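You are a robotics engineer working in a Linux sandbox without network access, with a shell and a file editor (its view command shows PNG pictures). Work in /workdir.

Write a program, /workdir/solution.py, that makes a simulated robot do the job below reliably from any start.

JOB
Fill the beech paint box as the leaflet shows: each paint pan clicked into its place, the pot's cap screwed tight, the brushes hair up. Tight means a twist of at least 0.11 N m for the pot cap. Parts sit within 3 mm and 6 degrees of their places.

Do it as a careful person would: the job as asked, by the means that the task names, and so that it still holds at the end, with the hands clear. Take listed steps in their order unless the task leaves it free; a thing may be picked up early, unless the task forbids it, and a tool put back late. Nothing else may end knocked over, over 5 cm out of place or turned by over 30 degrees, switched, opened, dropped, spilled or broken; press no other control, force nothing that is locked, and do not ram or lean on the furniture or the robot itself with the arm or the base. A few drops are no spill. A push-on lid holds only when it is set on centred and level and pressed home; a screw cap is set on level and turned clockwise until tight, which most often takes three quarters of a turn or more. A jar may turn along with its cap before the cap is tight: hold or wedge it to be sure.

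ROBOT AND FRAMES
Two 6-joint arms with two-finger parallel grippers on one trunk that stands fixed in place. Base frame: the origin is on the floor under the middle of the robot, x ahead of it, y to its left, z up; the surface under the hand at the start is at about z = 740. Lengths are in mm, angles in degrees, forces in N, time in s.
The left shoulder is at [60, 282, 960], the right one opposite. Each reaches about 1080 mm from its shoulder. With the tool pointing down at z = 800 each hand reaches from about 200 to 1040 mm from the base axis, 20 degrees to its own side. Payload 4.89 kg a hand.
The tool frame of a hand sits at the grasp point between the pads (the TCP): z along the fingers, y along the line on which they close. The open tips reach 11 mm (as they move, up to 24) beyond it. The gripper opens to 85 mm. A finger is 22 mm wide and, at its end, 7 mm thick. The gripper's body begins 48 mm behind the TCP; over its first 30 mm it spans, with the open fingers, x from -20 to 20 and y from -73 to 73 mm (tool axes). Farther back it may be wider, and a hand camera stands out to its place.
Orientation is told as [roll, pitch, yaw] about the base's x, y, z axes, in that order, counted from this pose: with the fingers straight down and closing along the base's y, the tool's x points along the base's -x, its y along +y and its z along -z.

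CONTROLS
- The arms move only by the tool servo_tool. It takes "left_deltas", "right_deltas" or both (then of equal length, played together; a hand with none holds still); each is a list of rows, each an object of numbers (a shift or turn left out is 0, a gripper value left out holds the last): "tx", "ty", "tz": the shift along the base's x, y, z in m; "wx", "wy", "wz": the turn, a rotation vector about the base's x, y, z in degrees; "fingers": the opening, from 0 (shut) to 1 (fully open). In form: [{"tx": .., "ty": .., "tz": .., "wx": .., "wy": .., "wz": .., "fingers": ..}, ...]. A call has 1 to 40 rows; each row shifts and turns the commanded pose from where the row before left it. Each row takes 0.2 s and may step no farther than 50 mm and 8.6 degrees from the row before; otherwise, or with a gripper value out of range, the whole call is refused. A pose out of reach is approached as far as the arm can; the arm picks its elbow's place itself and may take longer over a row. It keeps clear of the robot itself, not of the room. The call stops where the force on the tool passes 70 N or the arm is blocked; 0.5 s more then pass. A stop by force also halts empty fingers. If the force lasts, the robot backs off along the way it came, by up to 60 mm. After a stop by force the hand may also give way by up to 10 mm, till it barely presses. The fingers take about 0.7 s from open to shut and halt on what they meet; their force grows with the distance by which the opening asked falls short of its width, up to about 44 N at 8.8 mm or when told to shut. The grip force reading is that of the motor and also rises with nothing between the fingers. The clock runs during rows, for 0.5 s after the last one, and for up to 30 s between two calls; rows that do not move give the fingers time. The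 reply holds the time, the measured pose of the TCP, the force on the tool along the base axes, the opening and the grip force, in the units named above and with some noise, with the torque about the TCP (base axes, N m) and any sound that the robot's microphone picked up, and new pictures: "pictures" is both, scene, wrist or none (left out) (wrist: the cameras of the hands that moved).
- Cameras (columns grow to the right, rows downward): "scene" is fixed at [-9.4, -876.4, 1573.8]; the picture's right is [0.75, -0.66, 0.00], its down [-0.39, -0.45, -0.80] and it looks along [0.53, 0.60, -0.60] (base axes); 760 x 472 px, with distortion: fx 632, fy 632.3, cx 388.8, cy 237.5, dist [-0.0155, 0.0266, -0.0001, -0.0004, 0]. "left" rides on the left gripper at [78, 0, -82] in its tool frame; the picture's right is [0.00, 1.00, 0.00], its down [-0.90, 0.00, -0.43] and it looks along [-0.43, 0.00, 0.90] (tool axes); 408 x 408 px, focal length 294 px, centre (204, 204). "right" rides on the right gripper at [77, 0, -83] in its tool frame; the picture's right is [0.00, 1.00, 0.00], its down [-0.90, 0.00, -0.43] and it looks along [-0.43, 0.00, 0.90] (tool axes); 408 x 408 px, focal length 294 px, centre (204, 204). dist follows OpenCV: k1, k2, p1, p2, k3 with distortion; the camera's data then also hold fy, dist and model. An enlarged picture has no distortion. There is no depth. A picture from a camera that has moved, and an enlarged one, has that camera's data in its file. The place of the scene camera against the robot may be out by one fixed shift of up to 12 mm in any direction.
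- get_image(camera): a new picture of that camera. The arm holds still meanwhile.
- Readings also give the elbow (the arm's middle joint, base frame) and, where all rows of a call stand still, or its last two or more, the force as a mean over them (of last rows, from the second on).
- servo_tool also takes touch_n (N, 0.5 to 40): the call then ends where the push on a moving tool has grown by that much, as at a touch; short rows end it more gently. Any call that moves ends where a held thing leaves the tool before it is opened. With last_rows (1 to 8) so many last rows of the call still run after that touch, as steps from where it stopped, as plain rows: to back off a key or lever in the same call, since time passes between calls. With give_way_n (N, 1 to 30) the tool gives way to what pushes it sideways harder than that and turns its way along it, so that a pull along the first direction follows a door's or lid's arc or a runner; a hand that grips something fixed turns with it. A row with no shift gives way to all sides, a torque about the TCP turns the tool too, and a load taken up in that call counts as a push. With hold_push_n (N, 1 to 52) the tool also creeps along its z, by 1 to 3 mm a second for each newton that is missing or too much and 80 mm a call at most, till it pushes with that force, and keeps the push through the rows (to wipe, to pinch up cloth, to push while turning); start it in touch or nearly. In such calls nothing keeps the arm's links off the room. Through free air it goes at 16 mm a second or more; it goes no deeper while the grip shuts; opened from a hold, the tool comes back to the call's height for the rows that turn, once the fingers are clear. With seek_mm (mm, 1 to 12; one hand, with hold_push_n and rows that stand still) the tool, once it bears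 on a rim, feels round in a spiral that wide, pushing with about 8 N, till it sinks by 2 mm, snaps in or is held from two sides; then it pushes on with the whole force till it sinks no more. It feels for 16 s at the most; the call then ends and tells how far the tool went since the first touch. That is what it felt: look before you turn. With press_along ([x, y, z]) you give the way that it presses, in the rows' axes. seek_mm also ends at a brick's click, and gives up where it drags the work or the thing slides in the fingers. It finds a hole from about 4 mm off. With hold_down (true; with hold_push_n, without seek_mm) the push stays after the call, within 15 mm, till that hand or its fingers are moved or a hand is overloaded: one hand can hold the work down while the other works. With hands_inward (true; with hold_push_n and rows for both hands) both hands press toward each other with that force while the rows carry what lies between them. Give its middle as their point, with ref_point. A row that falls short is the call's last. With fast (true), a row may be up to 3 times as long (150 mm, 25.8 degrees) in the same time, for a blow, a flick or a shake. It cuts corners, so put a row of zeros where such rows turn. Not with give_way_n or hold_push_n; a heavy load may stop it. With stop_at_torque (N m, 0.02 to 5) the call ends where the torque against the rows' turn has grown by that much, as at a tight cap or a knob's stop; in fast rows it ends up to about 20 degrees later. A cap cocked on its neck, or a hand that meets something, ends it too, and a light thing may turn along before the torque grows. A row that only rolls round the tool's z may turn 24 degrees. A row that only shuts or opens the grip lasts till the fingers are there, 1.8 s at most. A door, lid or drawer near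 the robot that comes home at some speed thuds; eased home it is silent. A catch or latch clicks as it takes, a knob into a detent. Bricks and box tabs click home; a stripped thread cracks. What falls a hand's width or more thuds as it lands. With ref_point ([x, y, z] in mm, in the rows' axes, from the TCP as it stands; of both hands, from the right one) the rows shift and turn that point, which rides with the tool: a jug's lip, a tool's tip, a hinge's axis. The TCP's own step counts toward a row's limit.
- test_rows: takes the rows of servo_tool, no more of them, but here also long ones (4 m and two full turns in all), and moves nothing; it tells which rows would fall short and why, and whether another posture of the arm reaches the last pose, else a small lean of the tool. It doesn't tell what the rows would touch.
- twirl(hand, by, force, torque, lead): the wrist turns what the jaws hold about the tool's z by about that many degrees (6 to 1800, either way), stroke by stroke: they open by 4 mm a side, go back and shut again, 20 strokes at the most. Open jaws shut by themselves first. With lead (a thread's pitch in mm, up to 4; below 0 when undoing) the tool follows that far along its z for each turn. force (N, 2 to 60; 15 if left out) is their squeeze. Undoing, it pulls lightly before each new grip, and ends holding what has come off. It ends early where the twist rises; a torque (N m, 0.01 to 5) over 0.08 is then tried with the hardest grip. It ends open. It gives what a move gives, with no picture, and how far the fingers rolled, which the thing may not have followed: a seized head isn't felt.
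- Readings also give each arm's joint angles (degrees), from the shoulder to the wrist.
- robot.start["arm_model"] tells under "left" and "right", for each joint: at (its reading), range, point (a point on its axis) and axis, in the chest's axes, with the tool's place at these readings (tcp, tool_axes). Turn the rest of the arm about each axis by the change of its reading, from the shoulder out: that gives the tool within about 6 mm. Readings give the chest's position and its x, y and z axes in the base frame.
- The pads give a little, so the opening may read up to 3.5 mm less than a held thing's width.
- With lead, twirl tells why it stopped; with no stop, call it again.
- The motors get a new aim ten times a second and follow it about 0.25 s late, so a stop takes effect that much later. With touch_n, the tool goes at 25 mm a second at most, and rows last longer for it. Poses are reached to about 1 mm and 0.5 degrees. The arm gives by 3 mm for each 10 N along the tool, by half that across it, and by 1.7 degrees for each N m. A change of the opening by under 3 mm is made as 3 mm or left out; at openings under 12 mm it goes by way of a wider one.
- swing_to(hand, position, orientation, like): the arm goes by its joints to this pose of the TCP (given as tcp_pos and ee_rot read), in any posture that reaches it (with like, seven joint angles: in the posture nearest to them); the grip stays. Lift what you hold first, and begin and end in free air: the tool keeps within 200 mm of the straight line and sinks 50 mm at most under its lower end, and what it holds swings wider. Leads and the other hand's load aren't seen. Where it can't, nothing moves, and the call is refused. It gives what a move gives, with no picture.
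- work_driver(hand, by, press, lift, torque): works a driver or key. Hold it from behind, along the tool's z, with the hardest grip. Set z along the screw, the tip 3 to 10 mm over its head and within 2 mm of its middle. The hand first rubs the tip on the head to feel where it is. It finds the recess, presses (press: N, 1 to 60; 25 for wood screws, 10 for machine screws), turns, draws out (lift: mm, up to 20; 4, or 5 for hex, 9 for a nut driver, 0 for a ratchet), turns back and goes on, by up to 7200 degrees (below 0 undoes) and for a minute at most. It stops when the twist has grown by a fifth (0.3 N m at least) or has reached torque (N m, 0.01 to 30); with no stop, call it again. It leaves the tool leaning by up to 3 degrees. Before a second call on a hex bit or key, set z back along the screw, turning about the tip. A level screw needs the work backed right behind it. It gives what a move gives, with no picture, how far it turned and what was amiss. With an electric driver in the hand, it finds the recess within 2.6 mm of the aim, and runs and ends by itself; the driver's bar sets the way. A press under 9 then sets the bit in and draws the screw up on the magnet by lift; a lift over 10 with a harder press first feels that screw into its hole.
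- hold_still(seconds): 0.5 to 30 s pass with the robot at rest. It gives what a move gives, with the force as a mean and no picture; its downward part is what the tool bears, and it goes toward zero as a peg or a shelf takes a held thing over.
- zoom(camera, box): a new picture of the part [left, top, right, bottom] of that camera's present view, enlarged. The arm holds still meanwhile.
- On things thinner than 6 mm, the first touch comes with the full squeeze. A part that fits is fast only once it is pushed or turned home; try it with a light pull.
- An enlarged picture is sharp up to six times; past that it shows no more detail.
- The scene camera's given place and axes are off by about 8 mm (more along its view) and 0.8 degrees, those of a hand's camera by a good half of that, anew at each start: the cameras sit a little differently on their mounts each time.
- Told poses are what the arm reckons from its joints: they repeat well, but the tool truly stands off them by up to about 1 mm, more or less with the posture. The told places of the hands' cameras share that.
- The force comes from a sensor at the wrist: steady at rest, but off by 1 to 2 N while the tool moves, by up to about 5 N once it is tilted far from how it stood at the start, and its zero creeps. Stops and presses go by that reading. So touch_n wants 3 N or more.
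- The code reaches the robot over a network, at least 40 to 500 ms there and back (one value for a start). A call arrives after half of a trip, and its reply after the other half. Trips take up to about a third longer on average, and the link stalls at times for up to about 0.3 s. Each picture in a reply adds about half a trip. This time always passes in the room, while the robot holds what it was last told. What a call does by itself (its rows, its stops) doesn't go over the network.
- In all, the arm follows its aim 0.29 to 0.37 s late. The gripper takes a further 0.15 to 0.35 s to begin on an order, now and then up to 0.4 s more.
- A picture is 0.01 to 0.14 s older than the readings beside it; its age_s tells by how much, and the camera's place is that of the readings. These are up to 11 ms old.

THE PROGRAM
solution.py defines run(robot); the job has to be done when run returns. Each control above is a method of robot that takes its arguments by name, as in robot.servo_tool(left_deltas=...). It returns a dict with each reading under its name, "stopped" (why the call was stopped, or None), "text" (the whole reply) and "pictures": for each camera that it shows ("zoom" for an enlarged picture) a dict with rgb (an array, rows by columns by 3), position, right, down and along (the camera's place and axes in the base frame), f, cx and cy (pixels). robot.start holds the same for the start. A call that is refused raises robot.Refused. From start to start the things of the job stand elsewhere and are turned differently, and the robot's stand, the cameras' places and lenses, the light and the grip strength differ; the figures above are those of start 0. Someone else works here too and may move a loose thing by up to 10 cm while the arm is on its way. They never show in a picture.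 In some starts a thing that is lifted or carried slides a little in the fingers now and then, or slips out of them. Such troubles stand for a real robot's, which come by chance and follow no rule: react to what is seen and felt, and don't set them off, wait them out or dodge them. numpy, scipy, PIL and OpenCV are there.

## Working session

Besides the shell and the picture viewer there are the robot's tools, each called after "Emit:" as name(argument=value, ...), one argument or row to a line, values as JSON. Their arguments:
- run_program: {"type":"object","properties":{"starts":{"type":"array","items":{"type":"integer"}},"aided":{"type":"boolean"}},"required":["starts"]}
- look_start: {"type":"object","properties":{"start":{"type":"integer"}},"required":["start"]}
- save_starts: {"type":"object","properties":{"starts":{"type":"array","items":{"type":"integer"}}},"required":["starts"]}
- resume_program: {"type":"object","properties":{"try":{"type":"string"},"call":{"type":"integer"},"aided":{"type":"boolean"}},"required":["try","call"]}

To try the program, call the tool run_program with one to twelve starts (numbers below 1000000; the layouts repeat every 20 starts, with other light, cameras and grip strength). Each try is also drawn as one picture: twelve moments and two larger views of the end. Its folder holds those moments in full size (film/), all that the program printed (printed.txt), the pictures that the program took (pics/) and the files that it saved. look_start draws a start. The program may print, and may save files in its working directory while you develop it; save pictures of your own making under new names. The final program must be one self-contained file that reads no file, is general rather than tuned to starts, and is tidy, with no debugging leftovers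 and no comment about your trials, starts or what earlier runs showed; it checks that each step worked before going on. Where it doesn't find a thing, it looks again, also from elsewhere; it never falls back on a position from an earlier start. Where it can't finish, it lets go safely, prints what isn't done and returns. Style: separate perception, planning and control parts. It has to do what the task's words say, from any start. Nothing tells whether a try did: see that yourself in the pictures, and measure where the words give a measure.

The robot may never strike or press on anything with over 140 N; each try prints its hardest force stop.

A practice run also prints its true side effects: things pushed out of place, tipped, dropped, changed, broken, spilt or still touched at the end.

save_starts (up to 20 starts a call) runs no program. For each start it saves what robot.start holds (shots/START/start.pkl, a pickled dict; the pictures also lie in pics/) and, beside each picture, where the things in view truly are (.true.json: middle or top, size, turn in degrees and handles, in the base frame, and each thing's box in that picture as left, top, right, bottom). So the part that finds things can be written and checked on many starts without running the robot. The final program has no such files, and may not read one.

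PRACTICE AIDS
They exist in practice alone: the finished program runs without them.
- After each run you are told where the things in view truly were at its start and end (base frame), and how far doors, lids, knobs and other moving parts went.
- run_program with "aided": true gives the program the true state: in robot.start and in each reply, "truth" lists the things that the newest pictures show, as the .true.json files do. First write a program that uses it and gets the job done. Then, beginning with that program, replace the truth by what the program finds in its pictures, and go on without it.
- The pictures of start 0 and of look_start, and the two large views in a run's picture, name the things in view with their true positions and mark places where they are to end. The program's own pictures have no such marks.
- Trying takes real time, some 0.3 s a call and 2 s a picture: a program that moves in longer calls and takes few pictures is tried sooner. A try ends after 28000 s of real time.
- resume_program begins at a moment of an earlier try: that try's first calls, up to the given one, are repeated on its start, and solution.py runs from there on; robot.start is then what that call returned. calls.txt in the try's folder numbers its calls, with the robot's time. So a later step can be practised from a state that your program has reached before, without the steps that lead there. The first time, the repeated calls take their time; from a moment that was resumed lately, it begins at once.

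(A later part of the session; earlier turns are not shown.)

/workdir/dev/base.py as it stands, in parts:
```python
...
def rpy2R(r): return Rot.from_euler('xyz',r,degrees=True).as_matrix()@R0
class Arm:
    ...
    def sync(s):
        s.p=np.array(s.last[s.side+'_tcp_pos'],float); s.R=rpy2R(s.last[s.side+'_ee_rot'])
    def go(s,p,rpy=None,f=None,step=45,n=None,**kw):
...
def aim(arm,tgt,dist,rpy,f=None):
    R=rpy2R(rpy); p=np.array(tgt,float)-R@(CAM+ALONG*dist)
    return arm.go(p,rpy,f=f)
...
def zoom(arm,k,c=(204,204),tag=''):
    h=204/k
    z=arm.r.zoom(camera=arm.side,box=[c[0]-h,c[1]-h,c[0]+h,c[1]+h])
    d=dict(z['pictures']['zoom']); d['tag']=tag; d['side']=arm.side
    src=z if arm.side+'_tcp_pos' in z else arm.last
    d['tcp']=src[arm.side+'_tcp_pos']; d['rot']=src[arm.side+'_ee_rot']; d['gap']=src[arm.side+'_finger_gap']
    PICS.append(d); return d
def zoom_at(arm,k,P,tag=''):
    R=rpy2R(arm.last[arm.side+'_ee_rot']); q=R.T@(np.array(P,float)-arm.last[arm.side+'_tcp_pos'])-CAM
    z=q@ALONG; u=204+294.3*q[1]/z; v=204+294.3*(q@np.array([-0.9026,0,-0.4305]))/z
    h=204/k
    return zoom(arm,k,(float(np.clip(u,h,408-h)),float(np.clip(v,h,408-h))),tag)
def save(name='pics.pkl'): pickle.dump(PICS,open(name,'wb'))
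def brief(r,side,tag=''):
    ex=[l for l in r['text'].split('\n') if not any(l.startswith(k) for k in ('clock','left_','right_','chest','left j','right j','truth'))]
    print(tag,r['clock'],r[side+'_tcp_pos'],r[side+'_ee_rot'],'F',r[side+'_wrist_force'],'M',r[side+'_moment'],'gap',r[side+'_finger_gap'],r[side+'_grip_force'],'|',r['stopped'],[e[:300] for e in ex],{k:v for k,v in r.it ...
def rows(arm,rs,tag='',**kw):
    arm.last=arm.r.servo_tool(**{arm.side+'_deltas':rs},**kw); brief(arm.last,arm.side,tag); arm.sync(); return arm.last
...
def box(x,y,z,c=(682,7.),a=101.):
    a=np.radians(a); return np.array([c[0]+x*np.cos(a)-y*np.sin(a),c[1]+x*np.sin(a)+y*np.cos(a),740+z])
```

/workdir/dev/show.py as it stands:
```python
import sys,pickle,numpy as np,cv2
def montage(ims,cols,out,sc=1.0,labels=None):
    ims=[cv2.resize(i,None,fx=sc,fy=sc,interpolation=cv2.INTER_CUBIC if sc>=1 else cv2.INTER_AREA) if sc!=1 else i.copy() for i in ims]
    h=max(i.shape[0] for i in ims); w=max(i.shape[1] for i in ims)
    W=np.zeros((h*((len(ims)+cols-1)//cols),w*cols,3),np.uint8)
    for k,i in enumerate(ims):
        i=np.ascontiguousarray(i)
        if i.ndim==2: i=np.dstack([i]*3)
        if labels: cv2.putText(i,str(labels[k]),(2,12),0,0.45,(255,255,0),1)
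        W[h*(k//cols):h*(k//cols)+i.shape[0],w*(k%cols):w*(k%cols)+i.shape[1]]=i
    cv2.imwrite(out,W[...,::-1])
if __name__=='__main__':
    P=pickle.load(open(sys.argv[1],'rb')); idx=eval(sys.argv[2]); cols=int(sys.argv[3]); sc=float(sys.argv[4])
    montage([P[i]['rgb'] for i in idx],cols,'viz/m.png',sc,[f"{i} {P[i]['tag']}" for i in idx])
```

```bash
cd /workdir; cut -c1-330 runs/004_start0/printed.txt
```

```text
go [500, -300, 850] 0 4.4 [500.4, -300.1, 850.6] [0.3, 0.0, 0.0] F [-0.2, 0.2, 0.5] M [-0.05, -0.02, 0.0] gap 85.1 0.0 | None [] {}
still 5.9 [500.3, -299.8, 850.6] [0.2, 0.0, 0.0] F [-0.1, 0.1, 0.4] M [-0.03, -0.01, 0.02] gap 85.1 0.1 | None [] {}
go [480, -100, 800] 60 8.6 [480.4, -100.0, 800.2] [-0.2, 0.0, 59.9] F [0.1, -0.5, 0.0] M [0.07, 0.01, 0.02] gap 85.1 0.1 | None [] {}
still 10.0 [480.4, -100.0, 800.3] [-0.2, -0.1, 59.9] F [0.1, -0.6, 0.1] M [0.08, 0.01, 0.01] gap 85.1 0.2 | None [] {}
go [480, -101, 800] 60 11.3 [480.6, -101.2, 800.5] [-0.2, -0.1, 59.9] F [0.1, -0.2, 0.2] M [0.02, 0.01, 0.0] gap 85.1 0.0 | None [] {}
still 12.7 [480.5, -101.0, 800.4] [-0.2, -0.1, 59.9] F [0.1, -0.6, 0.2] M [0.09, -0.01, 0.01] gap 85.1 0.0 | None [] {}
go [480.5, -101, 800] 60.5 14.0 [480.5, -101.0, 800.4] [-0.2, -0.1, 60.4] F [-0.2, -0.3, 0.2] M [0.03, -0.03, 0.0] gap 85.1 0.0 | None [] {}
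still 15.4 [480.5, -101.0, 800.4] [-0.2, -0.1, 60.4] F [-0.2, -0.3, 0.2] M [0.04, -0.02, -0.01] gap 85.1 0.0 | None [] {}
go [500, -60, 790] 0 18.2 [500.0, -59.7, 791.1] [-0.2, -0.1, 0.2] F [0.0, -0.2, 0.2] M [0.02, -0.01, 0.01] gap 85.1 0.1 | None [] {}
still 19.6 [500.0, -59.8, 791.2] [-0.2, -0.1, 0.3] F [0.0, -0.4, 0.2] M [0.04, -0.03, 0.01] gap 85.1 0.0 | None [] {}
touch 1 25.8 [500.0, -59.5, 750.7] [-0.1, 0.0, 0.3] F [-0.2, -0.9, 1.9] M [0.05, -0.02, 0.04] gap 85.1 0.2 | stopped in row 15 (right hand): the force on the tool changed by as much as was asked; the commanded pose now lies on the row's line, as far along as the tool got ["stopped in row 15 (right hand): the force on the tool ch
still 27.2 [500.0, -59.3, 750.8] [-0.1, -0.1, 0.3] F [-0.3, -0.6, 1.6] M [0.03, -0.02, 0.04] gap 85.1 0.3 | None [] {}
touch 0.7 32.4 [500.1, -60.6, 759.2] [0.0, 0.0, -0.2] F [-0.3, -0.1, 1.2] M [0.02, -0.06, 0.03] gap 59.2 0.1 | stopped in row 11 (right hand): the force on the tool changed by as much as was asked; the commanded pose now lies on the row's line, as far along as the tool got ["stopped in row 11 (right hand): the force on the tool 
still 33.8 [500.1, -60.6, 759.2] [-0.1, -0.1, -0.2] F [-0.4, -0.1, 0.6] M [-0.01, -0.04, 0.03] gap 59.2 0.1 | None [] {}
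touch 0.55 38.7 [500.0, -60.4, 761.4] [0.1, 0.2, -0.2] F [0.2, 0.2, 1.2] M [-0.04, -0.04, 0.0] gap 47.2 0.0 | stopped in row 9 (right hand): the force on the tool changed by as much as was asked; the commanded pose now lies on the row's line, as far along as the tool got ["stopped in row 9 (right hand): the force on the tool cha
still 40.1 [500.0, -60.4, 761.5] [0.1, 0.2, -0.2] F [-0.1, 0.3, 0.6] M [-0.05, -0.02, 0.01] gap 47.2 0.1 | None [] {}
touch 0.45 44.9 [500.2, -60.1, 762.6] [0.1, 0.2, -0.2] F [-0.1, -0.3, 1.0] M [0.04, -0.05, 0.0] gap 38.4 0.0 | stopped in row 9 (right hand): the force on the tool changed by as much as was asked; the commanded pose now lies on the row's line, as far along as the tool got ["stopped in row 9 (right hand): the force on the tool ch
still 46.3 [500.1, -60.1, 762.6] [0.1, 0.2, -0.2] F [-0.2, 0.0, 0.6] M [0.01, -0.04, 0.01] gap 38.4 0.0 | None [] {}
touch 0.35 51.0 [500.2, -59.9, 763.6] [-0.2, -0.2, 0.3] F [0.2, -0.1, 1.4] M [0.01, 0.01, 0.01] gap 30.4 0.0 | stopped in row 8 (right hand): the force on the tool changed by as much as was asked; the commanded pose now lies on the row's line, as far along as the tool got ["stopped in row 8 (right hand): the force on the tool ch
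still 52.4 [500.2, -59.9, 763.7] [-0.2, -0.2, 0.3] F [0.0, -0.1, 0.8] M [0.01, 0.01, 0.01] gap 30.4 0.0 | None [] {}
touch 0.2 57.1 [500.3, -59.8, 764.0] [0.1, 0.1, 0.3] F [0.0, -0.1, 0.7] M [0.04, -0.01, 0.03] gap 17.3 0.1 | stopped in row 8 (right hand): the force on the tool changed by as much as was asked; the commanded pose now lies on the row's line, as far along as the tool got ["stopped in row 8 (right hand): the force on the tool chan
still 58.5 [500.4, -59.8, 764.0] [0.1, 0.2, 0.3] F [-0.4, -0.1, 0.6] M [0.04, -0.05, 0.02] gap 17.3 0.1 | None [] {}
touch 0.1 63.2 [499.4, -59.9, 764.3] [0.1, 0.1, -0.2] F [0.0, 0.1, 1.6] M [-0.01, -0.02, 0.0] gap 8.3 0.1 | stopped in row 8 (right hand): the force on the tool changed by as much as was asked; the commanded pose now lies on the row's line, as far along as the tool got ["stopped in row 8 (right hand): the force on the tool chang
still 64.6 [499.3, -59.9, 764.3] [0.1, 0.2, -0.2] F [-0.4, 0.3, 0.8] M [-0.04, -0.04, 0.01] gap 8.3 0.1 | None [] {}
touch 0 69.2 [500.1, -59.4, 763.8] [-0.2, -0.2, -0.2] F [0.2, 0.0, 0.9] M [0.02, 0.0, 0.01] gap 0.0 35.2 | stopped in row 8 (right hand): the force on the tool changed by as much as was asked; the commanded pose now lies on the row's line, as far along as the tool got ["stopped in row 8 (right hand): the force on the tool change
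still 70.6 [500.1, -59.4, 763.8] [-0.2, -0.2, -0.2] F [-0.4, -0.3, 0.6] M [0.03, -0.02, 0.01] gap 0.0 35.1 | None [] {}
touch board 78.7 [673.2, 50.6, 783.7] [0.4, -0.1, 11.0] F [0.7, 0.0, 1.4] M [0.03, 0.04, 0.02] gap 0.0 35.6 | stopped in row 6 (right hand): the force on the tool changed by as much as was asked; the commanded pose now lies on the row's line, as far along as the tool got ["stopped in row 6 (right hand): the force on the tool cha
still 80.0 [673.2, 50.6, 783.7] [0.4, -0.2, 11.0] F [0.2, 0.1, 0.9] M [-0.02, 0.03, 0.02] gap 0.0 35.6 | None [] {}
touch dishp 87.0 [701.0, 95.5, 778.9] [-0.3, 0.0, 11.0] F [0.4, -0.1, 1.5] M [0.05, 0.04, 0.03] gap 0.0 35.5 | stopped in row 9 (right hand): the force on the tool changed by as much as was asked; the commanded pose now lies on the row's line, as far along as the tool got ["stopped in row 9 (right hand): the force on the tool ch
still 88.4 [701.0, 95.5, 778.9] [-0.3, -0.1, 11.0] F [0.3, -0.3, 0.9] M [0.04, 0.03, 0.02] gap 0.0 35.2 | None [] {}
touch potp 95.9 [632.6, 81.8, 771.7] [0.2, 0.3, 11.0] F [-0.1, -0.1, 1.2] M [-0.01, -0.04, 0.02] gap 0.0 33.8 | stopped in row 12 (right hand): the force on the tool changed by as much as was asked; the commanded pose now lies on the row's line, as far along as the tool got ["stopped in row 12 (right hand): the force on the tool
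still 97.3 [632.6, 81.8, 771.8] [0.2, 0.3, 11.0] F [-0.2, -0.3, 0.5] M [0.04, -0.05, 0.01] gap 0.0 35.1 | None [] {}
touch eraserp 104.1 [625.1, -8.1, 783.7] [-0.2, 0.0, 11.1] F [0.3, 0.0, 1.3] M [0.03, 0.01, 0.02] gap 0.0 35.3 | stopped in row 6 (right hand): the force on the tool changed by as much as was asked; the commanded pose now lies on the row's line, as far along as the tool got ["stopped in row 6 (right hand): the force on the tool 
still 105.5 [625.1, -8.2, 783.7] [-0.2, 0.0, 11.1] F [-0.1, -0.1, 0.8] M [0.02, -0.01, 0.01] gap 0.0 36.1 | None [] {}
touch slot 113.9 [727.3, 5.0, 787.6] [0.2, 0.0, 100.8] F [0.2, 0.1, 1.1] M [0.0, 0.01, 0.0] gap 0.0 33.9 | stopped in row 6 (right hand): the force on the tool changed by as much as was asked; the commanded pose now lies on the row's line, as far along as the tool got ["stopped in row 6 (right hand): the force on the tool change
still 115.3 [727.3, 5.0, 787.7] [0.2, 0.0, 100.8] F [0.1, 0.1, 0.7] M [-0.01, 0.0, 0.01] gap 0.0 34.0 | None [] {}
touch block 123.8 [638.3, -84.1, 809.6] [0.1, -0.1, 11.1] F [0.1, -0.3, 1.1] M [0.06, -0.01, 0.0] gap 0.0 34.2 | stopped in row 6 (right hand): the force on the tool changed by as much as was asked; the commanded pose now lies on the row's line, as far along as the tool got ["stopped in row 6 (right hand): the force on the tool 
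still 125.2 [638.2, -84.1, 809.7] [0.1, -0.1, 11.1] F [0.0, -0.3, 1.0] M [0.05, -0.01, 0.01] gap 0.0 35.2 | None [] {}
```

```bash
cd /workdir; sed -i "s/\[e\[:300\] for e in ex\]/[e[:200] for e in ex if not e.startswith('stopped')]/; s/'|',r\['stopped'\],/'|',(r['stopped'] or '')[:110],/" dev/base.py; cat >> dev/base.py <<'EOF'
def tip(g): return np.interp(g,[0,8,17,30,38.4,47.2,59.2,85],[23.9,24.2,24.1,23.6,22.6,21.5,19.2,10.8])
def fine(arm,p,rpy,f=None):
    arm.go(p,rpy,f=f); arm.sync(); arm.go(p,rpy); arm.sync()
def pick(arm,xy,yaw,w,h,squeeze=4,op=14,tag=''):
    arm.go([*xy,850],[0,0,yaw],f=(w+op)/85); fine(arm,[*xy,740+h+tip(w)],[0,0,yaw])
    rows(arm,[{'fingers':(w-squeeze)/85}],'grip '+tag)
    arm.go([*xy,840]); brief(arm.last,arm.side,'lifted'); zoom_at(arm,3,arm.p+[0,0,-20],tag='held '+tag)
EOF
cat dev/base.py > solution.py; cat >> solution.py <<'EOF'
def run(robot):
  try:
    R=Arm(robot,'right'); L=Arm(robot,'left')
    L.go([450,520,1050])
    # pan
    for xy,yaw,sx,mode in (((816,-19),-4,-44.4+.5*22.8,0),((849,102),100,-44.4-.5*22.8,1)):
        pick(R,xy,yaw,30,4.8,tag='pan')
        P=box(sx,-44.55,80); R.go(P,[0,0,101]); fine(R,box(sx,-44.55,24+4.8+tip(30)+3),[0,0,101]); zoom_at(R,3,R.p+[0,0,-20],tag='above')
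        rows(R,[{'tz':-0.001}]*12,'touch',touch_n=4); zoom_at(R,3,R.p+[0,0,-20],tag='touch')
        if mode==0:
            for i in range(10): rows(R,[{'tz':-0.001}],'push')
        else:
            rows(R,[{}]*5,'hold push',hold_push_n=30)
        zoom_at(R,3,R.p+[0,0,-20],tag='pushed')
        rows(R,[{'tz':0.0}],'rest')
        rows(R,[{'fingers':37/85}],'open')
        R.go(R.p+[0,0,30],f=37/85); R.go(R.p,f=0,n=5); zoom_at(R,3,R.p+[0,0,-45],tag='after')
        rows(R,[{'tz':-0.002}]*20,'touch top',touch_n=4)
        rows(R,[{'tz':-0.002}]*10,'press',touch_n=35)
        R.go(R.p+[0,0,60])
    for name,xy,yaw,w,h,bx,by,zf,pyaw in (('eraser',(572,-172),151-180,18,8,-4.1,58.55,15,101),('dish',(656,-218),11,48,8,83,-35.5,15,11),('pot',(884,-345),15,36,16,83,34.5,8,11)):
        pick(R,xy,yaw,w,h,tag=name)
        R.go(box(bx,by,110),[0,0,pyaw]); fine(R,box(bx,by,23+h+tip(w)),[0,0,pyaw]); zoom_at(R,2.5,R.p+[0,0,-20],tag='above')
        rows(R,[{'tz':-0.002}]*12,'touch',touch_n=4)
        rows(R,[{'fingers':(w+8)/85}],'open')
        R.go(R.p+[0,0,50]);  zoom_at(R,2.5,R.p+[0,0,-70],tag='after')
    R.go([600,-350,900],[0,0,0],f=1); aim(R,[600,-380,750],250,[0,25,0]); zoom(R,3,tag='cap'); aim(R,[600,-380,750],250,[0,-25,0]); zoom(R,4,tag='cap')
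    aim(R,[776,-277,756],250,[0,25,0]); zoom(R,1.8,tag='brush'); 
    for yaw in(0,90):
        aim(R,[776,-277,756],250,[0,-20,yaw]); zoom(R,1.8,tag='brush'); zoom(R,4,tag='brush')
  finally: save()
EOF
```

```text
(no output)
```

Emit:
run_program(
  starts=[0],
)

```text
start 0: the program ran to its end; ended at 179 s after 109 calls; force stops 0; side effects: none; picture: runs/005_start0/film.png
truly, at the start (base frame, mm): beech paint box middle [682.0, 7.0, 763.0], turned 101.0 degrees; red paintbrush middle [752.0, -280.0, 756.0], turned -176.0 degrees; green paintbrush middle [801.0, -273.0, 756.0], turned 8.0 degrees; mixing dish middle [656.0, -218.0, 748.0], turned -136.0 degrees; square water pot middle [884.0, -345.0, 762.0], turned 105.0 degrees; block eraser middle [572.0, -172.0, 748.0], turned 151.0 degrees; yellow paint pan middle [846.0, 403.0, 745.0], turned 40.0 degrees; orange paint pan middle [778.0, 237.0, 745.0], turned 154.0 degrees; red paint pan middle [849.0, 102.0, 745.0], turned 100.0 degrees; pink paint pan middle [561.0, 240.0, 745.0], turned 120.0 degrees; purple paint pan middle [717.0, 228.0, 745.0], turned -91.0 degrees; blue paint pan middle [778.0, 305.0, 745.0], turned -109.0 degrees; teal paint pan middle [563.0, 421.0, 745.0], turned -152.0 degrees; green paint pan middle [922.0, 288.0, 745.0], turned 117.0 degrees; beige paint pan middle [639.0, 231.0, 745.0], turned 33.0 degrees; brown paint pan middle [816.0, -19.0, 745.0], turned -4.0 degrees
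truly, at the end (base frame, mm): beech paint box middle [621.0, -23.0, 763.0], turned 87.0 degrees; red paintbrush middle [752.0, -280.0, 756.0], turned -176.0 degrees; green paintbrush middle [801.0, -273.0, 756.0], turned 8.0 degrees; mixing dish middle [702.0, 94.0, 768.0], turned -136.0 degrees; square water pot middle [633.0, 82.0, 782.0], turned 101.0 degrees; block eraser middle [626.0, -10.0, 772.0], turned -79.0 degrees; yellow paint pan middle [846.0, 403.0, 745.0], turned 40.0 degrees; orange paint pan middle [778.0, 237.0, 745.0], turned 154.0 degrees; red paint pan middle [848.0, 109.0, 745.0], turned 99.0 degrees; pink paint pan middle [561.0, 240.0, 745.0], turned 120.0 degrees; purple paint pan middle [717.0, 228.0, 745.0], turned -91.0 degrees; blue paint pan middle [778.0, 305.0, 745.0], turned -109.0 degrees; teal paint pan middle [563.0, 421.0, 745.0], turned -152.0 degrees; green paint pan middle [922.0, 288.0, 745.0], turned 117.0 degrees; beige paint pan middle [639.0, 231.0, 745.0], turned 33.0 degrees; brown paint pan middle [664.0, -58.0, 766.0], turned 87.0 degrees
63.6] [0.4, 0.1, 100.9] F [-2.7, -1.6, 29.4] M [0.17, 0.34, -0.01] gap 24.8 2.6 |  [] {}
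rest 74.8 [735.9, -40.7, 763.6] [0.4, 0.1, 100.9] F [-2.8, -1.6, 29.2] M [0.17, 0.31, 0.01] gap 24.8 2.5 |  [] {}
open 77.3 [735.7, -40.7, 763.9] [0.4, -0.1, 100.9] F [-0.4, 0.2, 0.0] M [-0.02, -0.07, 0.01] gap 37.1 0.1 |  [] {}
touch top 84.5 [734.2, -41.4, 764.0] [0.3, 0.5, 100.9] F [0.0, 0.1, 1.8] M [0.0, 0.0, 0.03] gap 0.0 33.7 | stopped in row 10 (right hand): the force on the tool changed by as much as was asked; the commanded pose now  [] {}
press 87.5 [734.2, -41.7, 763.9] [0.2, 0.0, 101.0] F [-0.7, -0.5, 3.2] M [0.05, 0.03, 0.01] gap 0.0 33.9 | stopped in row 10 (right hand): the force on the tool changed by as much as was asked; the commanded pose now  [] {}
grip eraser 98.1 [572.5, -170.8, 769.0] [-0.1, 0.1, -29.0] F [1.2, 1.6, 9.8] M [0.06, 0.0, 0.01] gap 17.3 10.2 |  [] {}
lifted 99.7 [570.4, -173.4, 836.3] [-0.6, 0.2, -29.0] F [-0.3, 0.0, -0.6] M [-0.01, -0.04, -0.01] gap 17.3 10.1 |  [] {}
touch 110.0 [626.0, -8.7, 793.0] [0.1, -0.1, 100.9] F [-0.6, 0.1, 1.7] M [-0.01, -0.07, 0.02] gap 17.3 9.7 | stopped in row 3 (right hand): the force on the tool changed by as much as was asked; the commanded pose now l [] {}
open 111.8 [625.9, -8.7, 793.0] [0.1, -0.1, 100.9] F [-0.4, 0.0, 0.6] M [-0.01, -0.06, 0.02] gap 25.6 0.1 |  [] {}
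grip dish 121.7 [655.4, -218.3, 769.1] [0.0, 0.0, 11.0] F [-0.3, -0.3, 1.0] M [0.06, -0.04, 0.02] gap 47.7 17.2 |  [] {}
lifted 123.2 [655.8, -218.0, 839.5] [-0.1, 0.0, 11.0] F [-0.3, -0.2, -0.2] M [0.04, -0.05, -0.01] gap 47.7 17.0 |  [] {}
touch 131.8 [701.0, 94.5, 789.1] [-0.1, 0.1, 11.0] F [0.3, 0.2, 0.7] M [-0.02, 0.0, 0.01] gap 47.7 16.8 | stopped in row 5 (right hand): the force on the tool changed by as much as was asked; the commanded pose now l [] {}
open 133.5 [700.9, 94.7, 789.2] [0.2, 0.2, 11.0] F [-0.2, 0.0, 0.3] M [0.0, -0.04, 0.0] gap 56.0 0.0 |  [] {}
grip pot 143.2 [883.8, -345.2, 778.7] [0.3, 0.1, 15.3] F [-0.2, 0.2, 0.1] M [-0.04, -0.05, 0.02] gap 36.0 16.9 |  [] {}
lifted 144.7 [883.9, -345.4, 839.9] [0.3, 0.1, 15.3] F [0.0, -0.2, -0.5] M [0.05, -0.02, 0.01] gap 36.0 16.7 |  [] {}
touch 153.9 [632.4, 82.0, 798.8] [-0.1, 0.0, 10.9] F [-0.1, 0.1, 1.8] M [0.03, -0.02, 0.02] gap 36.0 17.0 | stopped in row 4 (right hand): the force on the tool changed by as much as was asked; the commanded pose now l [] {}
open 155.6 [632.3, 82.0, 798.9] [-0.1, 0.1, 10.9] F [-0.1, -0.3, 0.5] M [0.05, -0.03, 0.01] gap 44.0 0.1 |  [] {}
```

```bash
cd /workdir; cut -c1-330 runs/005_start0/printed.txt;  python3 dev/show.py runs/005_start0/pics.pkl "range(len(P))" 5 1
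```

```text
grip pan 10.1 [815.8, -18.4, 768.2] [0.1, 0.0, -3.7] F [0.1, 0.0, 0.4] M [-0.01, 0.02, 0.03] gap 30.1 17.4 |  [] {}
lifted 11.6 [816.0, -19.4, 839.7] [0.1, 0.1, -3.7] F [0.3, 0.0, 0.0] M [0.0, 0.03, 0.0] gap 30.1 16.8 |  [] {}
touch 22.3 [731.9, -16.5, 790.3] [0.1, 0.0, 101.0] F [0.0, 0.2, 1.0] M [0.04, -0.01, 0.01] gap 30.1 16.4 | stopped in row 10 (right hand): the force on the tool changed by as much as was asked; the commanded pose now  [] {}
push 24.1 [732.0, -16.5, 790.3] [0.1, 0.0, 101.0] F [0.0, -0.2, 2.8] M [0.04, 0.0, 0.01] gap 30.1 17.2 |  [] {}
push 25.5 [731.8, -16.6, 790.3] [0.0, 0.0, 101.0] F [0.5, 1.3, 4.4] M [0.05, -0.04, 0.0] gap 30.1 16.7 |  [] {}
push 26.8 [732.0, -16.5, 790.2] [0.0, 0.0, 101.0] F [-0.6, -0.4, 6.5] M [0.02, 0.0, 0.01] gap 30.1 16.9 |  [] {}
push 28.1 [732.1, -16.5, 790.2] [-0.1, 0.0, 101.0] F [-0.1, 0.9, 8.3] M [0.02, -0.01, 0.0] gap 30.1 16.7 |  [] {}
push 29.4 [732.1, -16.5, 790.1] [-0.1, 0.0, 101.0] F [-0.7, 0.4, 9.9] M [0.08, 0.0, 0.0] gap 30.1 16.6 |  [] {}
push 30.7 [732.2, -16.5, 790.1] [-0.1, 0.0, 101.0] F [-0.8, 0.5, 11.9] M [0.05, 0.02, -0.01] gap 30.1 17.5 |  [] {}
push 32.0 [732.4, -16.5, 790.1] [-0.1, 0.0, 101.0] F [-1.4, 0.1, 13.9] M [0.04, 0.02, 0.02] gap 30.1 16.7 |  [] {}
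push 33.3 [732.1, -16.3, 789.1] [0.0, 0.0, 101.0] F [-2.9, 0.3, 14.9] M [0.0, 0.05, 0.0] gap 30.1 16.1 |  ['heard: snap'] {'heard': 'snap'}
push 34.7 [732.1, -16.3, 789.1] [-0.1, 0.0, 101.0] F [-2.3, -0.1, 16.0] M [-0.01, 0.06, 0.0] gap 30.1 16.9 |  [] {}
push 35.9 [732.1, -16.3, 788.7] [-0.1, 0.0, 101.0] F [-2.7, -0.3, 17.0] M [-0.01, 0.05, 0.0] gap 30.1 17.4 |  [] {}
rest 37.9 [732.0, -16.2, 788.5] [-0.1, 0.0, 101.0] F [-2.3, 0.0, 16.7] M [-0.06, 0.06, 0.0] gap 30.1 17.2 |  [] {}
open 40.0 [732.0, -16.2, 788.4] [-0.1, 0.0, 101.0] F [-0.3, 0.0, 0.2] M [-0.02, -0.04, 0.01] gap 37.1 0.1 |  [] {}
touch top 47.7 [731.6, -16.9, 794.8] [0.3, 0.3, 101.0] F [-0.3, -0.2, 1.6] M [0.05, -0.05, -0.01] gap 0.0 32.7 | stopped in row 11 (right hand): the force on the tool changed by as much as was asked; the commanded pose now  [] {}
press 50.7 [731.7, -16.9, 794.8] [0.2, 0.3, 101.0] F [-1.1, -0.4, 3.8] M [0.04, 0.02, 0.03] gap 0.0 34.1 | stopped in row 10 (right hand): the force on the tool changed by as much as was asked; the commanded pose now  [] {}
grip pan 59.1 [837.4, 88.9, 772.9] [-0.9, -0.5, 99.9] F [2.2, -0.2, 9.7] M [0.1, -0.26, -0.03] gap 26.4 1.7 |  [] {}
lifted 60.5 [834.6, 88.9, 777.7] [-0.6, -0.1, 99.9] F [-0.4, -0.2, -0.2] M [0.01, -0.06, 0.0] gap 25.9 0.0 |  ['right hand out of reach, approached as far as the arm can: row 1 (row 1: joint 3 at its end (1 is at the shoulder); short by 24.0 mm and 0.0 degrees)'] {}
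STOP stopped in row 1 (right hand): the held thing left the tool; the commanded pose is now the measured one
touch 69.1 [734.6, -40.9, 764.0] [0.3, 0.5, 100.8] F [-0.2, -0.2, 0.8] M [0.04, -0.02, 0.03] gap 24.3 0.1 | stopped in row 5 (right hand): the force on the tool changed by as much as was asked; the commanded pose now l [] {}
hold push 72.8 [735.9, -40.7, 763.6] [0.4, 0.1, 100.9] F [-2.7, -1.6, 29.4] M [0.17, 0.34, -0.01] gap 24.8 2.6 |  [] {}
rest 74.8 [735.9, -40.7, 763.6] [0.4, 0.1, 100.9] F [-2.8, -1.6, 29.2] M [0.17, 0.31, 0.01] gap 24.8 2.5 |  [] {}
open 77.3 [735.7, -40.7, 763.9] [0.4, -0.1, 100.9] F [-0.4, 0.2, 0.0] M [-0.02, -0.07, 0.01] gap 37.1 0.1 |  [] {}
touch top 84.5 [734.2, -41.4, 764.0] [0.3, 0.5, 100.9] F [0.0, 0.1, 1.8] M [0.0, 0.0, 0.03] gap 0.0 33.7 | stopped in row 10 (right hand): the force on the tool changed by as much as was asked; the commanded pose now  [] {}
press 87.5 [734.2, -41.7, 763.9] [0.2, 0.0, 101.0] F [-0.7, -0.5, 3.2] M [0.05, 0.03, 0.01] gap 0.0 33.9 | stopped in row 10 (right hand): the force on the tool changed by as much as was asked; the commanded pose now  [] {}
grip eraser 98.1 [572.5, -170.8, 769.0] [-0.1, 0.1, -29.0] F [1.2, 1.6, 9.8] M [0.06, 0.0, 0.01] gap 17.3 10.2 |  [] {}
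lifted 99.7 [570.4, -173.4, 836.3] [-0.6, 0.2, -29.0] F [-0.3, 0.0, -0.6] M [-0.01, -0.04, -0.01] gap 17.3 10.1 |  [] {}
touch 110.0 [626.0, -8.7, 793.0] [0.1, -0.1, 100.9] F [-0.6, 0.1, 1.7] M [-0.01, -0.07, 0.02] gap 17.3 9.7 | stopped in row 3 (right hand): the force on the tool changed by as much as was asked; the commanded pose now l [] {}
open 111.8 [625.9, -8.7, 793.0] [0.1, -0.1, 100.9] F [-0.4, 0.0, 0.6] M [-0.01, -0.06, 0.02] gap 25.6 0.1 |  [] {}
grip dish 121.7 [655.4, -218.3, 769.1] [0.0, 0.0, 11.0] F [-0.3, -0.3, 1.0] M [0.06, -0.04, 0.02] gap 47.7 17.2 |  [] {}
lifted 123.2 [655.8, -218.0, 839.5] [-0.1, 0.0, 11.0] F [-0.3, -0.2, -0.2] M [0.04, -0.05, -0.01] gap 47.7 17.0 |  [] {}
touch 131.8 [701.0, 94.5, 789.1] [-0.1, 0.1, 11.0] F [0.3, 0.2, 0.7] M [-0.02, 0.0, 0.01] gap 47.7 16.8 | stopped in row 5 (right hand): the force on the tool changed by as much as was asked; the commanded pose now l [] {}
open 133.5 [700.9, 94.7, 789.2] [0.2, 0.2, 11.0] F [-0.2, 0.0, 0.3] M [0.0, -0.04, 0.0] gap 56.0 0.0 |  [] {}
grip pot 143.2 [883.8, -345.2, 778.7] [0.3, 0.1, 15.3] F [-0.2, 0.2, 0.1] M [-0.04, -0.05, 0.02] gap 36.0 16.9 |  [] {}
lifted 144.7 [883.9, -345.4, 839.9] [0.3, 0.1, 15.3] F [0.0, -0.2, -0.5] M [0.05, -0.02, 0.01] gap 36.0 16.7 |  [] {}
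touch 153.9 [632.4, 82.0, 798.8] [-0.1, 0.0, 10.9] F [-0.1, 0.1, 1.8] M [0.03, -0.02, 0.02] gap 36.0 17.0 | stopped in row 4 (right hand): the force on the tool changed by as much as was asked; the commanded pose now l [] {}
open 155.6 [632.3, 82.0, 798.9] [-0.1, 0.1, 10.9] F [-0.1, -0.3, 0.5] M [0.05, -0.03, 0.01] gap 44.0 0.1 |  [] {}
```

View /workdir/viz/m.png

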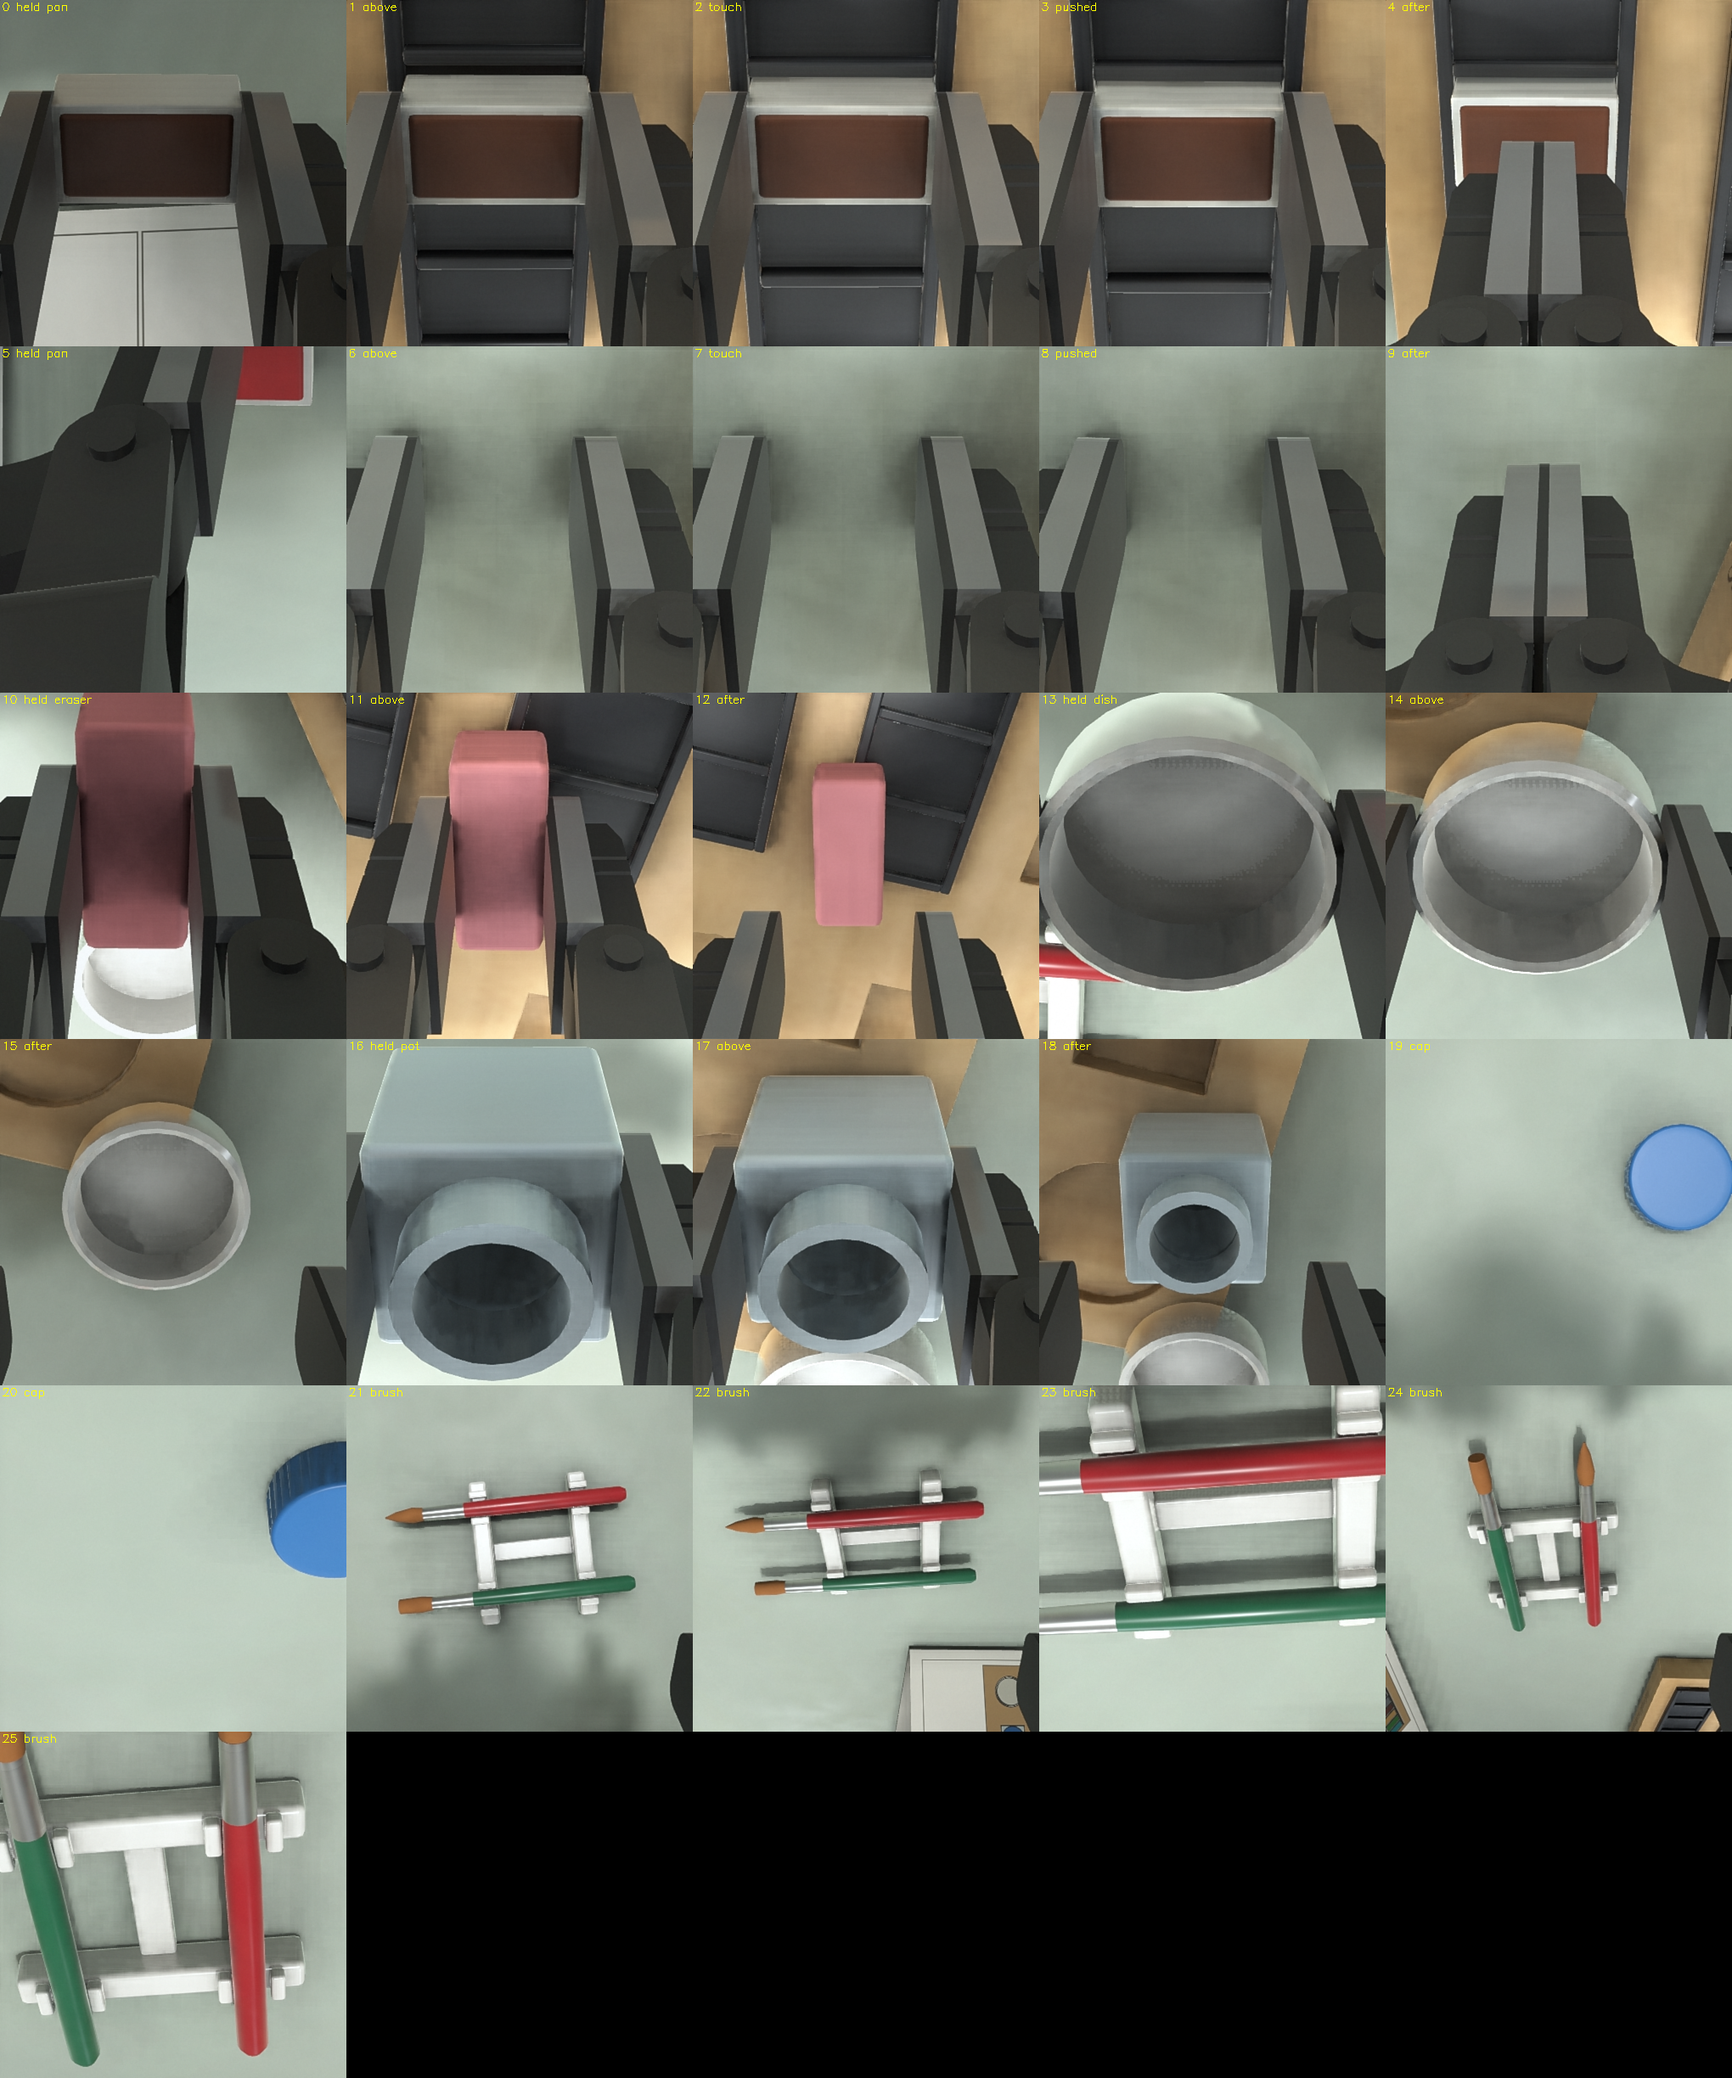

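```bash
cd /workdir; cat > dev/t1.py <<'EOF'
import sys; sys.path.insert(0,'dev')
import pickle,json,numpy as np
from base import *
for s in range(0,20,3):
    st=pickle.load(open(f'shots/{s}/start.pkl','rb'))
    for side in('left','right'):
        R=rpy2R(st[side+'_ee_rot']); p=st['pictures'][side]
        print(s,side,(R.T@(p['position']-st[side+'_tcp_pos'])).round(1),(R.T@p['along']).round(4),(R.T@p['right']).round(4), np.round(st['arm_model'][side]['point'][0],1))
print({tuple(t['foot_top_z']) for s in range(20) for t in json.load(open(f'shots/{s}/pics/000_scene.true.json'))['things']})
P=pickle.load(open('runs/005_start0/pics.pkl','rb'))
p=P[19]; d=p['along']+p['right']*(349-p['cx'])/p['f']+p['down']*(163-p['cy'])/p['f']; print(p['position']+d*(754-p['position'][2])/d[2], 126/p['f']*(p['position'][2]-754))
def tri(obs):
    A=np.zeros((3,3));b=np.zeros(3)
    for j,(u,v) in obs:
        p={k:np.array(x) for k,x in json.load(open(j)).items()}
        d=p['along']+p['right']*(u-p['cx'])/p['f']+p['down']*(v-p['cy'])/p['f']; d/=np.linalg.norm(d); M=np.eye(3)-np.outer(d,d); A+=M; b+=M@p['position']
    return np.linalg.solve(A,b).round(0)
a='runs/002_start0/pics/003_zoom.json'; b='runs/002_start0/pics/000_scene.json'
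print(tri([(a,(116/1.5,187/1.5)),(b,(507,256))]), tri([(a,(100/1.5,511/1.5)),(b,(566,124))]))
EOF
python3 dev/t1.py; cat runs/005_start0/pics/0*zoom.json | head -c 600
```

```text
0 left [ 78.1  -0.2 -83.5] [-4.308e-01  9.000e-04  9.025e-01] [-1.0e-04  1.0e+00 -1.1e-03] [ 60. 420.   0.]
0 right [ 76.4  -0.4 -82.9] [-4.302e-01  6.000e-04  9.027e-01] [-3.e-04  1.e+00 -8.e-04] [  60. -420.    0.]
3 left [ 76.6  -0.9 -84.3] [-4.301e-01 -4.000e-04  9.028e-01] [-1.e-04  1.e+00  3.e-04] [ 60. 420.   0.]
3 right [ 76.8  -0.5 -82.8] [-4.308e-01 -3.000e-04  9.025e-01] [9.e-04 1.e+00 7.e-04] [  60. -420.    0.]
6 left [ 76.9  -0.5 -83.9] [-4.324e-01  1.000e-04  9.017e-01] [1.6e-03 1.0e+00 7.0e-04] [ 60. 420.   0.]
6 right [ 76.5  -0.2 -82.6] [-4.314e-01  5.000e-04  9.022e-01] [1.8e-03 1.0e+00 3.0e-04] [  60. -420.    0.]
9 left [ 77.4   0.2 -84.2] [-4.311e-01 -4.000e-04  9.022e-01] [2.e-04 1.e+00 5.e-04] [ 60. 420.   0.]
9 right [ 77.2   0.2 -82.5] [-0.4314 -0.0011  0.9022] [-7.e-04  1.e+00  1.e-03] [  60. -420.    0.]
12 left [ 75.9   0.  -84.3] [-0.4302  0.0012  0.9027] [ 0.0012  1.     -0.001 ] [ 60. 420.   0.]
12 right [ 76.2   0.1 -82.8] [-4.307e-01  4.000e-04  9.025e-01] [ 8.e-04  1.e+00 -1.e-04] [  60. -420.    0.]
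15 left [ 76.5  -0.3 -84.1] [-0.4302  0.      0.9028] [-8.e-04  1.e+00 -3.e-04] [ 60. 420.   0.]
15 right [ 76.6  -0.2 -82.8] [-4.316e-01 -2.000e-04  9.020e-01] [-6.e-04  1.e+00  0.e+00] [  60. -420.    0.]
18 left [ 76.4  -0.4 -84.3] [-4.300e-01 -3.000e-04  9.028e-01] [1.e-03 1.e+00 8.e-04] [ 60. 420.   0.]
18 right [ 76.5  -0.3 -82.8] [-4.302e-01 -4.000e-04  9.027e-01] [5.e-04 1.e+00 7.e-04] [  60. -420.    0.]
{(740.0, 786.0), (740.0, 757.0), (751.0, 762.0), (740.0, 750.0), (740.0, 756.0), (740.0, 784.0)}
[ 590.43820272 -338.83093237  754.        ] 35.145866364665906
[ 884. -248.  735.] [1019. -246. 1005.]
{"position": [739.6, -14.9, 922.7], "right": [0.0642, 0.9979, 0.0025], "down": [0.9009, -0.0591, 0.4301], "along": [0.4294, -0.0254, -0.9028], "f": 883.0, "cx": 201.3, "cy": 16.5, "age_s": 0.022}{"position": [747.1, -92.6, 878.4], "right": [-0.9817, -0.1903, 0.0015], "down": [-0.1712, 0.886, 0.4308], "along": [-0.0834, 0.4226, -0.9025], "f": 883.0, "cx": 204.6, "cy": 17.7, "age_s": 0.033}{"position": [747.0, -92.5, 873.1], "right": [-0.9817, -0.1901, 0.0015], "down": [-0.1709, 0.886, 0.4309], "along": [-0.0832, 0.4228, -0.9024], "f": 883.0, "cx": 204.3, "cy": 17.7, "age_s": 0.048}{"position": 
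```

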